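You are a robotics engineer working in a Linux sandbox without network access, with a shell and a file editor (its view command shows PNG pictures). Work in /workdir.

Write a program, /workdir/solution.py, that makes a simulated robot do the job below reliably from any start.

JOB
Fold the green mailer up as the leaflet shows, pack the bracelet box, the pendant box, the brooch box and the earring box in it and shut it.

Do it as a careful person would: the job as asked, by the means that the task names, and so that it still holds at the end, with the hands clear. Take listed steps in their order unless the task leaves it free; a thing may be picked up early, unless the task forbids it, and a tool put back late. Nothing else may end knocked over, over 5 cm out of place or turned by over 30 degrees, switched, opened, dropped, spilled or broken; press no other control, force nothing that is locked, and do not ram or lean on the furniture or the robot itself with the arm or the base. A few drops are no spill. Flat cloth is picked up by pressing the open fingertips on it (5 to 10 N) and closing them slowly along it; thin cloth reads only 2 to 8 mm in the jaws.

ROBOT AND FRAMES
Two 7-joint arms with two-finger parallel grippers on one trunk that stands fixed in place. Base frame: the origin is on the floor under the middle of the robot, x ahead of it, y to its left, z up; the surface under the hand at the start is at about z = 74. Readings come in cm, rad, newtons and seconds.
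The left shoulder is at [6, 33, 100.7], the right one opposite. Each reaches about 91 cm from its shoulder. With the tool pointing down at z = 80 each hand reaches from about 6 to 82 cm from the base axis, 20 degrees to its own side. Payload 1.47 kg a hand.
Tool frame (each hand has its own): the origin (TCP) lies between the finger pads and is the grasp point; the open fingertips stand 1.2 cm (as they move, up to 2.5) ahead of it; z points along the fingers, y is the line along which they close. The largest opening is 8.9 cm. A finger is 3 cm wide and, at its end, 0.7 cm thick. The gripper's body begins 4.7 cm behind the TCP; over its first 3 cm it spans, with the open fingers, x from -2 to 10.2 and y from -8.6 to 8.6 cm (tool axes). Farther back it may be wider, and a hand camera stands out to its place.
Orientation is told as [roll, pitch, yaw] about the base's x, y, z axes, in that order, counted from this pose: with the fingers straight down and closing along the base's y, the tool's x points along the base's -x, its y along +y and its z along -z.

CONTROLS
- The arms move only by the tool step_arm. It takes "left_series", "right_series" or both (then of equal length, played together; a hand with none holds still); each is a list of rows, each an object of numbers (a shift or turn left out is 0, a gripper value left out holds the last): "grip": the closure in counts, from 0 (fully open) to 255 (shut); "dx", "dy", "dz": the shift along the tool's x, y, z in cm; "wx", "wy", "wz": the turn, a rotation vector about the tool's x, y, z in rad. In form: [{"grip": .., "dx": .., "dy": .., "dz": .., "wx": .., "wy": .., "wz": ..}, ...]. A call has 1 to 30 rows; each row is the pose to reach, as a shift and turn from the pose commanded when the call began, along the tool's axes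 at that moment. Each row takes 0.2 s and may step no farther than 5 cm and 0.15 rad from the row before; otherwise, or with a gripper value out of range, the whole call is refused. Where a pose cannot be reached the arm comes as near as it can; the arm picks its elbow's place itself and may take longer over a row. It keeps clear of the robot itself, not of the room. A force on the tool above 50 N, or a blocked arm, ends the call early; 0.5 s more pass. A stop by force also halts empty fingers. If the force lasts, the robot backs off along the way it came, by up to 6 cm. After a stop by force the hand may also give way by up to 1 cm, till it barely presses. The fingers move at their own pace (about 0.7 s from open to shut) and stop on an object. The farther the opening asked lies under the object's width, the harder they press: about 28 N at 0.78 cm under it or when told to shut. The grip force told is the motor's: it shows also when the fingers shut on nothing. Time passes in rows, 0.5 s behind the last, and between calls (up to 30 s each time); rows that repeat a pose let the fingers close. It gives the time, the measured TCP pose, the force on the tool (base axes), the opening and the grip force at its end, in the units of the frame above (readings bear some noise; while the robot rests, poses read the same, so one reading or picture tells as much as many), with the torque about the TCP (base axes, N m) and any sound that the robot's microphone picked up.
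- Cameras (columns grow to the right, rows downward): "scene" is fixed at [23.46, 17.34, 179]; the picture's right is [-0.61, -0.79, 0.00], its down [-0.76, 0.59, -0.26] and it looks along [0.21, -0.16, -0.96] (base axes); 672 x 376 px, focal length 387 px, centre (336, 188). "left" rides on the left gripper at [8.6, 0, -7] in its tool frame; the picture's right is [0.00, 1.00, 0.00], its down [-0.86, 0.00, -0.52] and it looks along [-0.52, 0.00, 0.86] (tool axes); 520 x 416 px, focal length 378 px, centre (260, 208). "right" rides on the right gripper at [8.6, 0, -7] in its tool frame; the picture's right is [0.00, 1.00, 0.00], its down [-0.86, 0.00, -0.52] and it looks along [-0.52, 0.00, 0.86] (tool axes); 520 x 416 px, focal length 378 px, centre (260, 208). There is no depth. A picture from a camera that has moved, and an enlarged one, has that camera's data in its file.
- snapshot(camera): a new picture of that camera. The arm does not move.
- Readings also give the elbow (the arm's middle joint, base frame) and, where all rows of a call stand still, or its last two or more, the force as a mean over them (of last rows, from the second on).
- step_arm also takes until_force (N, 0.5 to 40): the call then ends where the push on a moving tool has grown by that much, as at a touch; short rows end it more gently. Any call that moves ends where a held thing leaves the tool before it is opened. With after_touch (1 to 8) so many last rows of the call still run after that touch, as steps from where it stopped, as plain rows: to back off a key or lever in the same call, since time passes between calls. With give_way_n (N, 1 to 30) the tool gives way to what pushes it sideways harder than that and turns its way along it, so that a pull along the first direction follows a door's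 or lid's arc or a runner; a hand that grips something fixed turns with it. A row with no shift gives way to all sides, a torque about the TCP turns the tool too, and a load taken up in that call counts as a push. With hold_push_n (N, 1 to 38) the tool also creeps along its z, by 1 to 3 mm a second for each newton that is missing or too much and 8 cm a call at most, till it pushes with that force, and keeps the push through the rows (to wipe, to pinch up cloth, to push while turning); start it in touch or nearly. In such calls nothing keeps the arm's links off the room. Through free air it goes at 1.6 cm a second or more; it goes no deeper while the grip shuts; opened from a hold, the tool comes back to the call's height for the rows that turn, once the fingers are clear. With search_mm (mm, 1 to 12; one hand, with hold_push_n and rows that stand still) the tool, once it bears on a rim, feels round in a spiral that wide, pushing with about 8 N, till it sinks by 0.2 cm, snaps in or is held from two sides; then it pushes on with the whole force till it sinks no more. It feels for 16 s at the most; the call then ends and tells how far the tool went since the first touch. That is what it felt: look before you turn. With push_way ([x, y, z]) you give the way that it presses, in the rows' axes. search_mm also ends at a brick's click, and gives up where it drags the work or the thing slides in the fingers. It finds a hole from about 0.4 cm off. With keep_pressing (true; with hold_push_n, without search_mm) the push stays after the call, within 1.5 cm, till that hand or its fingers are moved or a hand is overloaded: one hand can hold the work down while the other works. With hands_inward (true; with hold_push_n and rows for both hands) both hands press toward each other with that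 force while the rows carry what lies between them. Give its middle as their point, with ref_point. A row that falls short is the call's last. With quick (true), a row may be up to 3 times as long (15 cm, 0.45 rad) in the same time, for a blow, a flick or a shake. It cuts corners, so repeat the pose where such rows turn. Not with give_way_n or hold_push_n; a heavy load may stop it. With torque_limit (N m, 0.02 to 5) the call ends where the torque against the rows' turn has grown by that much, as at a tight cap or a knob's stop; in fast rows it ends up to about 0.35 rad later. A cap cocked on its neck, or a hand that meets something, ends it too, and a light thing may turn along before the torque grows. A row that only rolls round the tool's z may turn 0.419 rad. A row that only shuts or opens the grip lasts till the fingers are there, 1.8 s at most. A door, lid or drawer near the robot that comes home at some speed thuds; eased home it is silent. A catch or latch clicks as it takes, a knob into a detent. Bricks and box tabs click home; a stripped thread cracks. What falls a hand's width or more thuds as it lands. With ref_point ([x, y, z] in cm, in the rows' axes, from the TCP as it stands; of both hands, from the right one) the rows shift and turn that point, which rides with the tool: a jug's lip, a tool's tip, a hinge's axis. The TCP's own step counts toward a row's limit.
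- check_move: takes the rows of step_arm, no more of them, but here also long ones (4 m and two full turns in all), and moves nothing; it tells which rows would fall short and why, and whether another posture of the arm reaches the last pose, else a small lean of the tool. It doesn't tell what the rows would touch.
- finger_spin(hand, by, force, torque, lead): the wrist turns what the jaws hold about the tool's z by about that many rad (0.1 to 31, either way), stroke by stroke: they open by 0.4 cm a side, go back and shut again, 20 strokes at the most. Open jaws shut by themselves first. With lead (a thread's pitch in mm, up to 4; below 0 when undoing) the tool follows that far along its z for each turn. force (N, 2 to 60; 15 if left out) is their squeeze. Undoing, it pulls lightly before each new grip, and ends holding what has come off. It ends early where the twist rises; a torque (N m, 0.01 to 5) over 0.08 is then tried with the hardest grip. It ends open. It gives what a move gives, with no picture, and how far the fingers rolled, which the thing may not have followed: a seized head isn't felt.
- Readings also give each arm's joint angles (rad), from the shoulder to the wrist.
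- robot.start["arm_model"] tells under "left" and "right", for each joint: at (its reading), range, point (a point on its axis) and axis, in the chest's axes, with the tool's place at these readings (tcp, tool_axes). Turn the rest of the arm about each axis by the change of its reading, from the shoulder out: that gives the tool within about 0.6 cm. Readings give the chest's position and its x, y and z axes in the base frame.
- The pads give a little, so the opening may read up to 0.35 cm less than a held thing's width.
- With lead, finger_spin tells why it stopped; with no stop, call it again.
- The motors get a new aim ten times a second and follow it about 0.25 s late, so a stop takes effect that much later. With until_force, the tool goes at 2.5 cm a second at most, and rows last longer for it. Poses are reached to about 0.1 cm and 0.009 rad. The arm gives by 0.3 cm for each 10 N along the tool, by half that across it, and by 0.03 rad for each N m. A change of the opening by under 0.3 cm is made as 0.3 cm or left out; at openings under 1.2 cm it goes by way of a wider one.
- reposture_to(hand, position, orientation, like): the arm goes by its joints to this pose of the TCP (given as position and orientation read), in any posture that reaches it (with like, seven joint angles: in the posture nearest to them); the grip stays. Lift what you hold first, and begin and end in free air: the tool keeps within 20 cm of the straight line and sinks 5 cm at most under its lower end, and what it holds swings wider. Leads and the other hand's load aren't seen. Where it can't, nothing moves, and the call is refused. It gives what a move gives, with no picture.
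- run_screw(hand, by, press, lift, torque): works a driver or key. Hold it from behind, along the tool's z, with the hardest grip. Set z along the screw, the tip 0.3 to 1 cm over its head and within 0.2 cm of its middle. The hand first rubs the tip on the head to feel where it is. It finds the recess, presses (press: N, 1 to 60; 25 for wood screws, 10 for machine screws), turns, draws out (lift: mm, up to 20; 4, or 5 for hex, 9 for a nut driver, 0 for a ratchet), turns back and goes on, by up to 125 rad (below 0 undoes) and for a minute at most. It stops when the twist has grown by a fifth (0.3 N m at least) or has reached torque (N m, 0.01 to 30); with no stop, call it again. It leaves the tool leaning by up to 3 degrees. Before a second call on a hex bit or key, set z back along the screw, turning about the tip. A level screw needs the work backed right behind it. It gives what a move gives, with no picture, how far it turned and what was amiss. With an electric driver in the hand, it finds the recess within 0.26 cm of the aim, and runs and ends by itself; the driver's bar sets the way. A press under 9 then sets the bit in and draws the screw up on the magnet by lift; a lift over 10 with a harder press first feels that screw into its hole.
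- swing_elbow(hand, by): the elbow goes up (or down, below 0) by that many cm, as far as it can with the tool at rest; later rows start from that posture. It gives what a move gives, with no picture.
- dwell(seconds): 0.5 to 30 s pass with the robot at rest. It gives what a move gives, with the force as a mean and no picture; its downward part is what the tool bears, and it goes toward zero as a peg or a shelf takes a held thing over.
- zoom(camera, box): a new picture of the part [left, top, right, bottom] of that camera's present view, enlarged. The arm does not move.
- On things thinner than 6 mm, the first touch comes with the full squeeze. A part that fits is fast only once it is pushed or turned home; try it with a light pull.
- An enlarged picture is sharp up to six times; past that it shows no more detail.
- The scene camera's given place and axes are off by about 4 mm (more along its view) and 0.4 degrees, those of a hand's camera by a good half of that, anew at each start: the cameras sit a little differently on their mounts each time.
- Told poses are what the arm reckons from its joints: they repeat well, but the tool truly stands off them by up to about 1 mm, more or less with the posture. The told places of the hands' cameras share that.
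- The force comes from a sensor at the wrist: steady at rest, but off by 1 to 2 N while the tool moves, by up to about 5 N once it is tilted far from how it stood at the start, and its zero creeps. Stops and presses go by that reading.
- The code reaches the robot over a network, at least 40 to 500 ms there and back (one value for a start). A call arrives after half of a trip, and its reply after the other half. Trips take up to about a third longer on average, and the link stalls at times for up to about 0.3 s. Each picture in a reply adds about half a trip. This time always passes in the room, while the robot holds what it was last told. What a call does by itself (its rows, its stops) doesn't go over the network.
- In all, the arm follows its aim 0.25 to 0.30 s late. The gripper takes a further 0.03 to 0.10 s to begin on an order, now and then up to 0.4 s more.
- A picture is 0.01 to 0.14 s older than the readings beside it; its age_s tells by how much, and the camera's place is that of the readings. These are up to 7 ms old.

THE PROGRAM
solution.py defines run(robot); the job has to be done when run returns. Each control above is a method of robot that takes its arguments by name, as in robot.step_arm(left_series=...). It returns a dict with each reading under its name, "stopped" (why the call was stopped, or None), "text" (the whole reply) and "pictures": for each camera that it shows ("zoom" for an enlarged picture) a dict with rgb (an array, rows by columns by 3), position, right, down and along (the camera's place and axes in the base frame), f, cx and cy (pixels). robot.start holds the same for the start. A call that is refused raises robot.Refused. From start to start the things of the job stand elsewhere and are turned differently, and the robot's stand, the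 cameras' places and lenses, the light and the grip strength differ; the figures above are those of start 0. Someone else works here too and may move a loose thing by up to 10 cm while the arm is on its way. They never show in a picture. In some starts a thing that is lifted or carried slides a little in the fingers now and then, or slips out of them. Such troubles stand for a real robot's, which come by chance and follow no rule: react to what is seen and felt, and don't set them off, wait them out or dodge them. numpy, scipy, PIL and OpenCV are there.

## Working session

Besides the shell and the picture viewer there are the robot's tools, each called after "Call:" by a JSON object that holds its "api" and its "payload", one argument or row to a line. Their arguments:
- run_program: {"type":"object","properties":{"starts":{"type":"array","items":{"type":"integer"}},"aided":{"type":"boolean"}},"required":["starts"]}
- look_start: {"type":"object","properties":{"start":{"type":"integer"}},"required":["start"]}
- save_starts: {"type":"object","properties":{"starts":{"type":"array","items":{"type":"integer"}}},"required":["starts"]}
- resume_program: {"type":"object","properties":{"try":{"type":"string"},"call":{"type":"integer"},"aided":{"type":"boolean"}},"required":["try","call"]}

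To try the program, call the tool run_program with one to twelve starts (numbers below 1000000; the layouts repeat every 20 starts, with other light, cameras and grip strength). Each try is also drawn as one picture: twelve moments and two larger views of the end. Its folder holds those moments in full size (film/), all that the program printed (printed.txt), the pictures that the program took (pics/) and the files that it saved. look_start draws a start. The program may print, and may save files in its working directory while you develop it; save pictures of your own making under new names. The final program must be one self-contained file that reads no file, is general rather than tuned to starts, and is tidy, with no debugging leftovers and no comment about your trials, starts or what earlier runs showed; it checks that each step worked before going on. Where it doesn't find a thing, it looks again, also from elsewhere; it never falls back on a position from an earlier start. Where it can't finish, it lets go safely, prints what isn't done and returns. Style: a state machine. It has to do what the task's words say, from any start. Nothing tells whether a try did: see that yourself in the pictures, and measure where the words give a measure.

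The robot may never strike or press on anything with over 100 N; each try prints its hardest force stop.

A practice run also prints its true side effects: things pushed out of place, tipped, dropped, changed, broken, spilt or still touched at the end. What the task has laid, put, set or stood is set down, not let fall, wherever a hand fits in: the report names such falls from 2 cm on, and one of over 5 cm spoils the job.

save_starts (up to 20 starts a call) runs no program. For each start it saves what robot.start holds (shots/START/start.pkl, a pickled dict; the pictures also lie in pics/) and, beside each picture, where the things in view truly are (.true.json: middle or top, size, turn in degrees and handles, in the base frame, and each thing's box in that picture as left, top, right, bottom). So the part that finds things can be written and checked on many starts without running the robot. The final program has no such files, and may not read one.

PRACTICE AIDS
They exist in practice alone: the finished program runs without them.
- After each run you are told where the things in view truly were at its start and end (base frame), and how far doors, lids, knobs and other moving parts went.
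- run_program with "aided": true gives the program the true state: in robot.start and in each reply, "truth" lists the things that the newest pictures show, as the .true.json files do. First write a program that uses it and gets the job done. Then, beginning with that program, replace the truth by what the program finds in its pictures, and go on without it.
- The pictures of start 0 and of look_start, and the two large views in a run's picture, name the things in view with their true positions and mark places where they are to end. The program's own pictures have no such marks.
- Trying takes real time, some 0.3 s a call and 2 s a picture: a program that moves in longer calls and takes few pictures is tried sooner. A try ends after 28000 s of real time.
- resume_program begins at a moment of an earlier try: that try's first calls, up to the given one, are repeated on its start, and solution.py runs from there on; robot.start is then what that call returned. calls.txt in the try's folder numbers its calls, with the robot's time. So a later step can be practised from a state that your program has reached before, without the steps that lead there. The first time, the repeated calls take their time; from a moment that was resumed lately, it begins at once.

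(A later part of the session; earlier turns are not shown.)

```bash
cd /workdir && wc -l src/*.py && cat src/p1_geometry.py
```

```text
   54 src/dev.py
   13 src/e1.py
   22 src/e2.py
   41 src/e3.py
   17 src/e4.py
   14 src/e5.py
    8 src/e6.py
    2 src/e7.py
    5 src/e8.py
    9 src/e9.py
  111 src/lib0.py
  400 src/p1_geometry.py
  186 src/p2_rig.py
  296 src/p4_fold.py
 1178 total
import collections
import itertools
import math
import re

import cv2
import numpy as np
from scipy import ndimage
from scipy.optimize import least_squares
from scipy.spatial.transform import Rotation

# ----------------------------------------------------------------------------- geometry

HANDS = ("left", "right")
SIDE = {"left": 1, "right": -1}
HAND = {1: "left", -1: "right"}
TOOL_DOWN = np.diag([-1.0, 1.0, -1.0])
UP = np.array([0.0, 0.0, 1.0])


def vec(*values):
    return np.array(values, float)


def unit(v):
    return v / np.linalg.norm(v)


def sin(degrees):
    return math.sin(math.radians(degrees))


def cos(degrees):
    return math.cos(math.radians(degrees))


def wrap(degrees, period=360.0):
    return (degrees + period / 2) % period - period / 2


def turn_about(axis, radians):
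    x, y, z = axis
    k = np.array([[0, -z, y], [z, 0, -x], [-y, x, 0]])
    return np.eye(3) + math.sin(radians) * k + (1 - math.cos(radians)) * k @ k


def rot_x(degrees):
    return turn_about((1, 0, 0), math.radians(degrees))


def rot_y(degrees):
    return turn_about((0, 1, 0), math.radians(degrees))


def rot_z(degrees):
    return turn_about((0, 0, 1), math.radians(degrees))


def rotvec(matrix):
    return cv2.Rodrigues(np.ascontiguousarray(matrix))[0].ravel()


def from_rotvec(vector):
    return cv2.Rodrigues(np.asarray(vector, float))[0]


class Pose:
    """A place of the TCP, the tool's axes, and the grip in counts."""

    def __init__(self, p, axes, grip):
        self.p, self.axes, self.grip = np.asarray(p, float), axes, grip

    def moved(self, shift):
        return Pose(self.p + shift, self.axes, self.grip)

    def with_grip(self, grip):
        return Pose(self.p, self.axes, grip)

    def point(self, local):
        return self.p + self.axes @ local

    def towards(self, other, part):
        turn = from_rotvec(rotvec(self.axes.T @ other.axes) * part)
        return Pose(self.p + (other.p - self.p) * part, self.axes @ turn, other.grip)

    def upright(self):
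        """The tool's axes after the least turn that points it straight down."""
        axis = np.cross(self.axes[:, 2], -UP)
        length = np.linalg.norm(axis)
        return self.axes if length < 1e-6 else turn_about(axis / length, math.atan2(length, -self.axes[2, 2])) @ self.axes

    def gap(self, other):
        return np.linalg.norm(other.p - self.p), np.linalg.norm(rotvec(self.axes.T @ other.axes))


def in_steps(path, step, turn):
    """A path of poses with further ones put in between."""
    poses = [path[0]]
    for a, b in zip(path, path[1:]):
        count = max(1, math.ceil(max(np.array(a.gap(b)) / (step, turn))))
        poses += [a.towards(b, (k + 1) / count) for k in range(count)]
    return poses


# ----------------------------------------------------------------------------- the gripper

OPEN, SHUT = 0, 255
LINK, LINK_OPEN, LINK_SWING = 5.5, math.radians(40.15), 0.85


def link_angle(grip):
    return LINK_OPEN - LINK_SWING * grip / SHUT


def opening(grip):
    return max(0.0, 2 * (0.9 + LINK * math.sin(link_angle(grip))))


def grip_for(width):
    angle = math.asin((min(max(width, 0.0), 8.89) / 2 - 0.9) / LINK)
    return min(SHUT, max(OPEN, (LINK_OPEN - angle) / LINK_SWING * SHUT))


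def tip_ahead(grip):
    return LINK * math.cos(link_angle(grip)) - 3.0


def pad_edge(grip, finger):
    """The end of one pad in the tool frame; finger 0 is the middle between the two."""
    return vec(0, finger * opening(grip) / 2, tip_ahead(grip))


def bar(a, b, half_x, half_across):
    """A box from a to b, both (y, z) in the tool frame."""
    a, b = vec(0, *a), vec(0, *b)
    along = unit(b - a)
    axes = np.column_stack([vec(1, 0, 0), np.cross(along, vec(1, 0, 0)), along])
    return (a + b) / 2, axes, vec(half_x, half_across, np.linalg.norm(b - a) / 2)


class HandShape:
    """The gripper, its camera and the arm's last link as boxes in the tool frame."""

    _made = {}

    @classmethod
    def at(cls, grip):
        key = int(round(grip / 5))
        if key not in cls._made:
            cls._made[key] = cls(key * 5)
        return cls._made[key]

    def __init__(self, grip):
        pad, tip, swing = opening(grip) / 2, tip_ahead(grip), link_angle(grip) + 0.454
        knee = 3.5 + 4.9 * math.sin(swing), -9.1 + 4.9 * math.cos(swing)
        fingers, rest = [], []
        for s in (1, -1):
            fingers += [bar((s * (pad + 0.35), tip - 4), (s * (pad + 0.35), tip), 1.6, 0.35),
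                        bar((s * (pad + 1.0), tip - 4.6), (s * (pad + 1.0), tip - 0.8), 0.8, 0.3)]
            rest += [bar((s * (pad + 0.7), tip - 4.2), (s * (pad + 2.9), tip - 6.4), 1.5, 0.65),
                     bar((s * 2.0, -7.6), (s * (pad + 1.3), tip - 4.3), 1.5, 0.7),
                     bar((s * (pad + 2.6), tip - 6.1), (s * knee[0], knee[1]), 0.8, 0.7),
                     bar((s * 3.5, -9.1), (s * (knee[0] + 0.3), knee[1] + 0.2), 0.8, 0.8)]
        rest += [bar((0, -7.5), (0, -4.7), 2.4, 5.0), bar((0, -11), (0, -7.5), 3.1, 5.0),
                 (vec(-4.4, 0, -9.7), np.eye(3), vec(1.2, 1.6, 1.9)),
                 (vec(9.4, 0, -8.3), rot_y(-31), vec(1.6, 1.6, 1.6)),
                 (vec(6.0, 0, -11.3), rot_y(-31), vec(3.5, 0.7, 0.7))]
        for angle in (0, 45):
            rest += [(vec(0, 0, -13.5), rot_z(angle), vec(3.4, 3.4, 2.5)),
                     (vec(0, 0, -22.5), rot_z(angle), vec(3.5, 3.5, 6.5))]
        boxes = fingers + rest
        self.fingers = len(fingers)
        self.centres, self.axes, self.halves = (np.array(part) for part in zip(*boxes))
        self.outline = []
        for centre, axes, half in boxes:
            ticks = [np.linspace(-h, h, int(h / 1.1) + 2) for h in half]
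            grid = np.stack(np.meshgrid(*ticks), -1).reshape(-1, 3)
            self.outline.append(centre + grid[(np.abs(grid) > half - 1e-6).any(1)] @ axes.T)
        self.finger_points = np.vstack(self.outline[:self.fingers])
        self.body_points = np.vstack(self.outline[self.fingers:])
        self.points = np.vstack(self.outline)

    def distances(self, local):
        """How far each point lies from each box (rows: boxes)."""
        over = np.abs((local[None] - self.centres[:, None]) @ self.axes) - self.halves[:, None]
        return np.linalg.norm(np.maximum(over, 0), axis=2) + np.minimum(over.max(2), 0)


def hand_gap(pose, points, fingers=True):
    """The least distance between a hand and some points."""
    shape = HandShape.at(pose.grip)
    local = (points - pose.p) @ pose.axes
    local = local[(np.abs(local[:, 1]) < 13) & (local[:, 0] > -9) & (local[:, 0] < 16) & (local[:, 2] < 7)]
    if not len(local):
        return 4.0
    return min(4.0, shape.distances(local)[0 if fingers else shape.fingers:].min())


def hand_points(pose, fingers=True):
    shape = HandShape.at(pose.grip)
    return pose.p + (shape.points if fingers else shape.body_points) @ pose.axes.T


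# ----------------------------------------------------------------------------- the arms

class ArmModel:
    """Kinematics of one arm, from the joint axes that the robot tells."""

    def __init__(self, told, chest, chest_axes):
        turn = np.array(chest_axes, float).T
        self.home = np.array(told["at"])
        self.low, self.high = np.array(told["range"]).T
        self.points = np.array(told["point"]) @ turn.T + chest
        self.axes = np.array([unit(turn @ a) for a in told["axis"]])
        self.tcp = turn @ told["tcp"] + chest
        self.tool = Rotation.from_matrix(turn @ np.array(told["tool_axes"]).T).as_matrix()
        self.skews = np.array([[[0, -z, y], [z, 0, -x], [-y, x, 0]] for x, y, z in self.axes])
        self.squares = self.skews @ self.skews

    def forward(self, joints):
        """The TCP, the tool's axes, and each joint's point and axis."""
        change = (joints - self.home)[:, None, None]
        turns = np.eye(3) + np.sin(change) * self.skews + (1 - np.cos(change)) * self.squares
        turn, shift = np.eye(3), np.zeros(3)
        points, axes = np.empty((7, 3)), np.empty((7, 3))
        for i in range(7):
            points[i], axes[i] = turn @ self.points[i] + shift, turn @ self.axes[i]
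            turn = turn @ turns[i]
            shift = points[i] - turn @ self.points[i]
        return turn @ self.tcp + shift, turn @ self.tool, points, axes

    def seeds(self, pose, joints):
        """Postures to start a search from: the arm swung toward the pose, the wrist rolled either way."""
        joints = joints.copy()
        there, here = pose.point(vec(0, 0, -25)) - self.points[1], self.forward(joints)[0] - self.points[1]
        joints[0] += (math.atan2(there[1], there[0]) - math.atan2(here[1], here[0])) * self.axes[0, 2]
        _, tool, _, axes = self.forward(joints)
        turn = tool.T @ pose.axes
        roll = joints[6] + math.atan2(turn[1, 0] - turn[0, 1], turn[0, 0] + turn[1, 1]) * (axes[6] @ tool[:, 2])
        rolls = [r for r in roll + 2 * math.pi * np.arange(-1, 2) if abs(r) < 3.9]
        return [np.append(joints[:6], np.clip(r, self.low[6] + 0.1, self.high[6] - 0.1)) for r in rolls]

    def solve(self, pose, joints, rounds=25):
        """The joint angles near the given ones that reach a pose, or None."""
        joints = np.array(joints, float)
        for _ in range(rounds):
            tcp, tool, points, axes = self.forward(joints)
            miss = np.concatenate([(pose.p - tcp) / 25, rotvec(pose.axes @ tool.T)])
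            if np.abs(miss).max() < 2e-3:
                return joints
            jacobian = np.vstack([np.cross(axes, tcp - points).T / 25, axes.T])
            stuck = (joints <= self.low + 0.061) | (joints >= self.high - 0.061)
            jacobian[:, stuck & (np.sign(jacobian.T @ miss) == np.sign(joints - (self.low + self.high) / 2))] = 0
            step = jacobian.T @ np.linalg.solve(jacobian @ jacobian.T + 1e-3 * np.eye(6), miss)
            joints = np.clip(joints + step * min(1.0, 0.5 / np.abs(step).max(initial=1e-9)),
                             self.low + 0.06, self.high - 0.06)
        return None

    def swivels(self, pose, joints):
        """The postures that reach the same pose with the elbow swung to either side."""
        found = [joints]
        for way in (1, -1):
            now, last = joints, None
            for _ in range(7):
                tcp, _, points, axes = self.forward(now)
                idle = np.linalg.svd(np.vstack([np.cross(axes, tcp - points).T / 25, axes.T]))[2][-1]
                last = idle * (way if last is None else np.sign(idle @ last))
                now = self.solve(pose, np.clip(now + 0.4 * last, self.low, self.high))
                if now is None:
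                    break
                found.append(now)
        return found

    def follow(self, poses, joints):
        """The joint angles along poses, as the robot would pick them; or None."""
        found = []
        for pose in poses:
            joints = self.solve(pose, joints)
            if joints is None:
                return None
            found.append(joints)
        return np.array(found)

    def balls(self, joints):
        """Centres of spheres (see BALL_RADII) that cover the arm, then the hand."""
        tcp, tool, points, axes = self.forward(joints)
        shoulder, elbow, wrist = points[1], points[3], points[5]
        centres = [shoulder - UP * 22, shoulder - UP * 11, shoulder, (shoulder + points[2]) / 2, points[2]]
        centres += [elbow + (wrist - elbow) * t for t in (0, 0.2, 0.4, 0.6, 0.8)]
        centres += [wrist - axes[5] * 4, wrist + axes[5] * 4] + [tcp - tool[:, 2] * back for back in (29, 23, 17)]
        return np.vstack([centres, tcp + HAND_BALLS @ tool.T])


ARM_BALLS = 15
HAND_BALLS = np.array([(9.4, 0, -8.5), (5, 0, -11), (0, 0, -10), (0, 5.5, -6.5), (0, -5.5, -6.5)])
BALL_RADII = np.array([6.5] * 5 + [6.5, 6.5, 6.0, 6.5, 6.5] + [4.5] * 2 + [4.5, 4.2, 4.0] + [3.5, 2.5, 5.0, 3.0, 3.0])


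# ----------------------------------------------------------------------------- the mailer

CARD = 0.3
WALL_X, WALL_Y, WALL_H = 5.65, 9.83, 5.9


def mirrored(half):
    return half + [(x, -y) for x, y in reversed(half)]


def blank_panels():
    """Each panel's parent, a point of its crease, the crease's axis and its outline when flat."""
    notch = [(-10.49 - 1.08 * (1 - cos(a)), 1.08 * sin(a)) for a in (15, 45, 70, 90)]
    ear = [(5.95, 9.49), (5.95, 14.2), (6.4, 14.72), (9.7, 14.72), (11.1, 12.2), (11.3, 9.49)]
    wing = [(11.8, 8.72), (11.95, 9.6), (12.3, 10.3), (12.95, 11.2), (14.0, 12.2), (16.45, 13.72),
            (20.05, 13.72), (21.95, 8.72)]
    tuck = [(22.5, 8.24)] + [(25.57 + 2.3 * sin(a), 5.94 + 2.3 * cos(a)) for a in (0, 22, 45, 68, 90)]
    panels = {
        "base": (None, (0, 0), (0, 1), mirrored([(-WALL_X, WALL_Y), (WALL_X, WALL_Y)])),
        "front": ("base", (-WALL_X, 0), (0, 1), mirrored(notch + [(-11.57, 9.55), (-WALL_X, 9.55)])),
        "back": ("base", (WALL_X, 0), (0, -1), mirrored([(WALL_X, 9.55), (11.54, 9.55)])),
        "lid": ("back", (11.54, 0), (0, -1), mirrored([(11.54, 8.77), (22.5, 8.77)])),
        "tuck": ("lid", (22.5, 0), (0, -1), mirrored(tuck)),
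    }
    for s in (1, -1):
        for name, parent, crease, outline in (
                ("front ear", "front", 9.49, [(-x, y) for x, y in ear]),
                ("back ear", "back", 9.49, ear),
                ("wing", "lid", 8.72, wing),
                ("outer", "base", WALL_Y, [(-5.8, WALL_Y), (-5.8, 15.73), (5.8, 15.73), (5.8, WALL_Y)]),
                ("top", ("outer", s), 15.73, [(-5.35, 15.73), (-5.35, 16.4), (5.35, 16.4), (5.35, 15.73)]),
                ("inner", ("top", s), 16.4, [(-5.33, 16.4), (-5.07, 22.1), (5.07, 22.1), (5.33, 16.4)])):
            panels[name, s] = (parent, (0, s * crease), (s, 0), [(x, s * y) for x, y in outline])
    return panels


PANELS = blank_panels()


def panel_grid(outline, pitch=0.9):
    """Points all over a flat panel, its rim included."""
    rim = np.array(outline, float)
    points = [a + (b - a) * t for a, b in zip(rim, np.roll(rim, -1, 0))
              for t in np.arange(0, 1, pitch / max(np.linalg.norm(b - a), pitch))]
    contour = rim.astype(np.float32)
    points += [(x, y) for x in np.arange(rim[:, 0].min(), rim[:, 0].max(), 1.3 * pitch)
               for y in np.arange(rim[:, 1].min(), rim[:, 1].max(), 1.3 * pitch)
               if cv2.pointPolygonTest(contour, (x, y), True) > 0.3]
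    return np.column_stack([np.array(points), np.zeros(len(points))])


PANEL_GRIDS = {name: panel_grid(panel[3]) for name, panel in PANELS.items()}


class Mailer:
    """Where the mailer lies and how far each crease is folded (degrees).

    Its own frame: x from the base's middle toward the lid, y to the left, z up from the table.
    """

    def __init__(self, x, y, yaw, table, folds=None):
        self.origin, self.yaw = vec(x, y, table), yaw
        self.axes = rot_z(yaw)
        self.folds = dict.fromkeys(PANELS, 0.0)
        self.folds.update(folds or {})

    def folded(self, folds):
        return Mailer(self.origin[0], self.origin[1], self.yaw, self.origin[2], {**self.folds, **folds})

    def shifted(self, x, y):
        return Mailer(*self.world((x, y, 0))[:2], self.yaw, self.origin[2], self.folds)

    def towards(self, other, part):
        x, y, table = self.origin + (other.origin - self.origin) * part
        return Mailer(x, y, self.yaw + (other.yaw - self.yaw) * part, table, self.folds)

    def world(self, local):
        return self.origin + np.asarray(local, float) @ self.axes.T

    def local(self, world):
        return (np.asarray(world, float) - self.origin) @ self.axes

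    def placing(self, name):
        """Turn and shift that take a panel's flat coordinates (z from mid-card) to the mailer's frame."""
        parent, point, axis, _ = PANELS[name]
        if parent is None:
            return np.eye(3), UP * CARD / 2
        turn, shift = self.placing(parent)
        own, point = turn_about((*axis, 0), math.radians(self.folds[name])), vec(*point, 0)
        return turn @ own, shift + turn @ (point - own @ point)

    def on(self, name, flat):
        turn, shift = self.placing(name)
        return np.asarray(flat, float) @ turn.T + shift

    def points(self, without=()):
        return self.world(np.vstack([self.on(n, PANEL_GRIDS[n]) for n in PANELS if n not in without]))

    def pose(self, place, turn, grip, feature=None):
        """The hand, turned from straight down, with a point of it (its tip) at a place in this frame."""
        axes = self.axes @ turn @ TOOL_DOWN
        return Pose(self.world(place) - axes @ (pad_edge(grip, 0) if feature is None else feature), axes, grip)
```

```bash
cd /workdir && cat src/p2_rig.py
```

```text
# ----------------------------------------------------------------------------- moving the robot

class Trouble(Exception):
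    """A step could not be done."""


Course = collections.namedtuple("Course", "mark start balls work")
TABLE, CRUISE = 74.0, 27.0
WHY=[]
ROOM_WIDTH = {"left": 51.0, "right": 62.0}


class Rig:
    """The two arms: keeps track of what they were told and turns paths of poses into calls."""

    def __init__(self, robot):
        self.robot, self.reply = robot, robot.start
        chest = np.array(self.reply["chest position"])
        self.arms = {h: ArmModel(ARM_MODEL(robot)[h], chest, self.reply["chest axes"]) for h in HANDS}
        self.aims, self.planned, self.rest = {}, {}, {}
        self.rest_place = {h: vec(38, 31 * SIDE[h], TABLE + CRUISE + 2) for h in HANDS}
        for hand, arm in self.arms.items():
            self.sync(hand, grip_for(self.width(hand)))
            pose = Pose(self.rest_place[hand], rot_z(180) @ TOOL_DOWN, OPEN)
            self.rest[hand] = arm.solve(pose, vec(0, -0.4, 0, 2.2, 0, 1.3, 0))

    def width(self, hand):
        return self.reply[hand + "_gripper_width"]

    def force(self, hand):
        return np.array(self.reply[hand + "_ft_force"])

    def joints(self, hand):
        return np.array(self.reply[hand + "_joint angles"])

    def pose(self, hand):
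        axes = Rotation.from_euler("xyz", self.reply[hand + "_orientation"]).as_matrix() @ TOOL_DOWN
        return Pose(self.reply[hand + "_position"], axes, grip_for(self.width(hand)))

    def sync(self, hand, grip=None):
        """Takes the measured pose for the commanded one."""
        self.aims[hand] = self.pose(hand).with_grip(self.aims[hand].grip if grip is None else grip)

    def call(self, name, **arguments):
        self.reply = getattr(self.robot, name)(**arguments)
        return self.reply

    def rows(self, paths, step, turn):
        """The paths cut into equally many poses, no farther apart than a step."""
        now, rows = {h: self.aims[h] for h in paths}, {h: [] for h in paths}
        for i in range(max(map(len, paths.values()))):
            goals = {h: path[min(i, len(path) - 1)] for h, path in paths.items()}
            gaps = np.array([now[h].gap(goal) for h, goal in goals.items()])
            count = max(1, math.ceil((gaps / (step, turn)).max() - 1e-6))
            for h, goal in goals.items():
                rows[h] += [now[h].towards(goal, (k + 1) / count) for k in range(count)]
            now = goals
        return rows

    def series(self, hand, poses):
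        start, series = self.aims[hand], []
        for pose in poses:
            values = [*(pose.p - start.p) @ start.axes, *rotvec(start.axes.T @ pose.axes), pose.grip]
            series.append({k: round(float(v), 5) for k, v in zip(("dx", "dy", "dz", "wx", "wy", "wz", "grip"), values)})
        return series

    def move(self, paths, step=4.0, turn=0.13, **options):
        """Plays paths (lists of poses, by hand) together. True if it ended at a touch that was asked for."""
        rows = self.rows(paths, step, turn)
        while any(rows.values()):
            count = min(30, int(2.8 / turn), *map(len, rows.values()))
            self.call("step_arm", **{h + "_series": self.series(h, r[:count]) for h, r in rows.items()}, **options)
            stop, short = self.reply["stopped"], "out of reach" in self.reply["text"]
            if stop and "left the tool" in stop:
                count = min(count, int(re.search(r"row (\d+)", stop).group(1)))
            for hand, poses in rows.items():
                self.aims[hand] = poses[count - 1]
                if stop or short or "hold_push_n" in options:
                    self.sync(hand)
            if short:
                raise Trouble("an arm fell short of its way")
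            rows = {h: r[count:] for h, r in rows.items()}
            if stop and "left the tool" in stop:
                rows = self.rows(rows, step, turn)
            elif stop and "until_force" in options and "limit" not in stop:
                return True
            elif stop:
                raise Trouble(stop.split(";")[0])
        return False

    def go(self, hand, *poses, **options):
        return self.move({hand: list(poses)}, **options)

    def shift(self, hand, by, **options):
        return self.go(hand, self.aims[hand].moved(by), **options)

    def grip(self, hand, grip):
        self.go(hand, self.aims[hand].with_grip(grip))

    def push(self, hand, force, way, poses=None, rows=8, **options):
        """Presses along a way with a steady force, standing still or following poses."""
        way = [float(v) for v in way @ self.aims[hand].axes]
        return self.move({hand: poses or [self.aims[hand]] * rows}, hold_push_n=force, push_way=way, **options)

    def reposture(self, hand, joints):
        tcp, tool, _, _ = self.arms[hand].forward(joints)
        angles = Rotation.from_matrix(tool @ TOOL_DOWN).as_euler("xyz")
        self.call("reposture_to", hand=hand, position=tcp.tolist(), orientation=angles.tolist(), like=joints.tolist())
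        self.sync(hand)
        if self.reply["stopped"]:
            raise Trouble(self.reply["stopped"])

    def above(self, pose):
        return Pose((*pose.p[:2], max(TABLE + CRUISE, pose.p[2])), pose.axes, pose.grip)

    def courses(self, hand, path):
        """The ways in which an arm can go from rest along a path, each with a mark (1 is good, under 0 is bad)."""
        arm, found, top = self.arms[hand], [], self.above(path[0])
        down, work = in_steps([top, path[0]], 7, 0.25), in_steps(path, 7, 0.25)
        for seed in arm.seeds(top, self.rest[hand]):
            first = arm.solve(top, seed)
            for joints in [] if first is None else arm.swivels(top, first):
                on = arm.follow(down + work[1:], joints)
                if on is None:
                    continue
                lead = np.linspace(self.rest[hand], joints, 7)
                balls = np.array([arm.balls(j) for j in (*lead, *on)])
                swerve = np.array([arm.forward(j)[0] for j in lead]) - np.linspace(self.rest_place[hand], top.p, 7)
                rooms = ((np.minimum(on - arm.low, arm.high - on).min() - 0.06) / 0.2,
                         (ROOM_WIDTH[hand] - balls[..., 1] * SIDE[hand] - BALL_RADII).min() / 3,
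                         (np.linalg.norm(balls[:, 10:, None] - balls[:, None, :4], axis=3).min() - 12) / 4,
                         (balls[:, 4:ARM_BALLS, 2].min() - TABLE - 6) / 4, (balls[..., 0].min() + 14) / 4,
                         (1.0 - np.abs(np.diff(on, axis=0)).max()) / 0.5,
                         (17 - np.linalg.norm(swerve, axis=1).max()) / 5, (swerve[:, 2].min() + 4) / 2)
                WHY.append(np.round(rooms,1))
                found.append(Course(min(1.0, *rooms) - 0.03 * np.linalg.norm((joints - self.rest[hand])[:6]),
                                    joints, balls, len(work)))
        return found

    def plan(self, paths):
        """The best courses for one path, or for two of which the second is gone while the first is under way."""
        options = [self.courses(hand, path) for hand, path in paths.items()]
        for hand in set(HANDS) - set(paths):
            options.insert(0, [Course(1.0, None, self.arms[hand].balls(self.joints(hand))[None], 1)])
        best = -math.inf, None
        for courses in itertools.product(*options):
            mark = min(course.mark for course in courses) + 0.1 * sum(course.mark for course in courses)
            if mark > best[0]:
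                first, second = courses
                gaps = np.linalg.norm(first.balls[-first.work:, None, :, None] - second.balls[:, None], axis=4)
                gaps[..., ARM_BALLS:, ARM_BALLS:] = np.inf
                mark = min(mark, ((gaps - BALL_RADII[:, None] - BALL_RADII).min() + 1) / 4)
            if mark > best[0]:
                best = mark, courses[-len(paths):]
        return best

    def choose(self, options, paths_of):
        """Picks the option whose paths suit the arms best; come() then takes the postures planned for them."""
        best = -0.3, None, None
        for option in options:
            paths = paths_of(option)
            mark, courses = self.plan(paths)
            log('  option',option,round(mark,2))
            if mark > best[0]:
                best = mark, option, dict(zip(paths, courses))
            if mark > 0.8:
                break
        if best[2] is None:
            raise Trouble("the arms cannot reach the work")
        self.planned = best[2]
        return best[1]

    def come(self, hand, pose, gap=3.0):
        """From rest to a little over a pose."""
        if hand in self.planned:
            self.reposture(hand, self.planned.pop(hand).start)
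        self.go(hand, self.above(pose), pose.moved(UP * (gap + 4)))
        self.go(hand, pose.moved(UP * gap), step=1.5)

    def retire(self, hand):
        """Straight up, then to rest."""
        self.sync(hand)
        self.go(hand, self.above(self.aims[hand]))
        self.reposture(hand, self.rest[hand])
```

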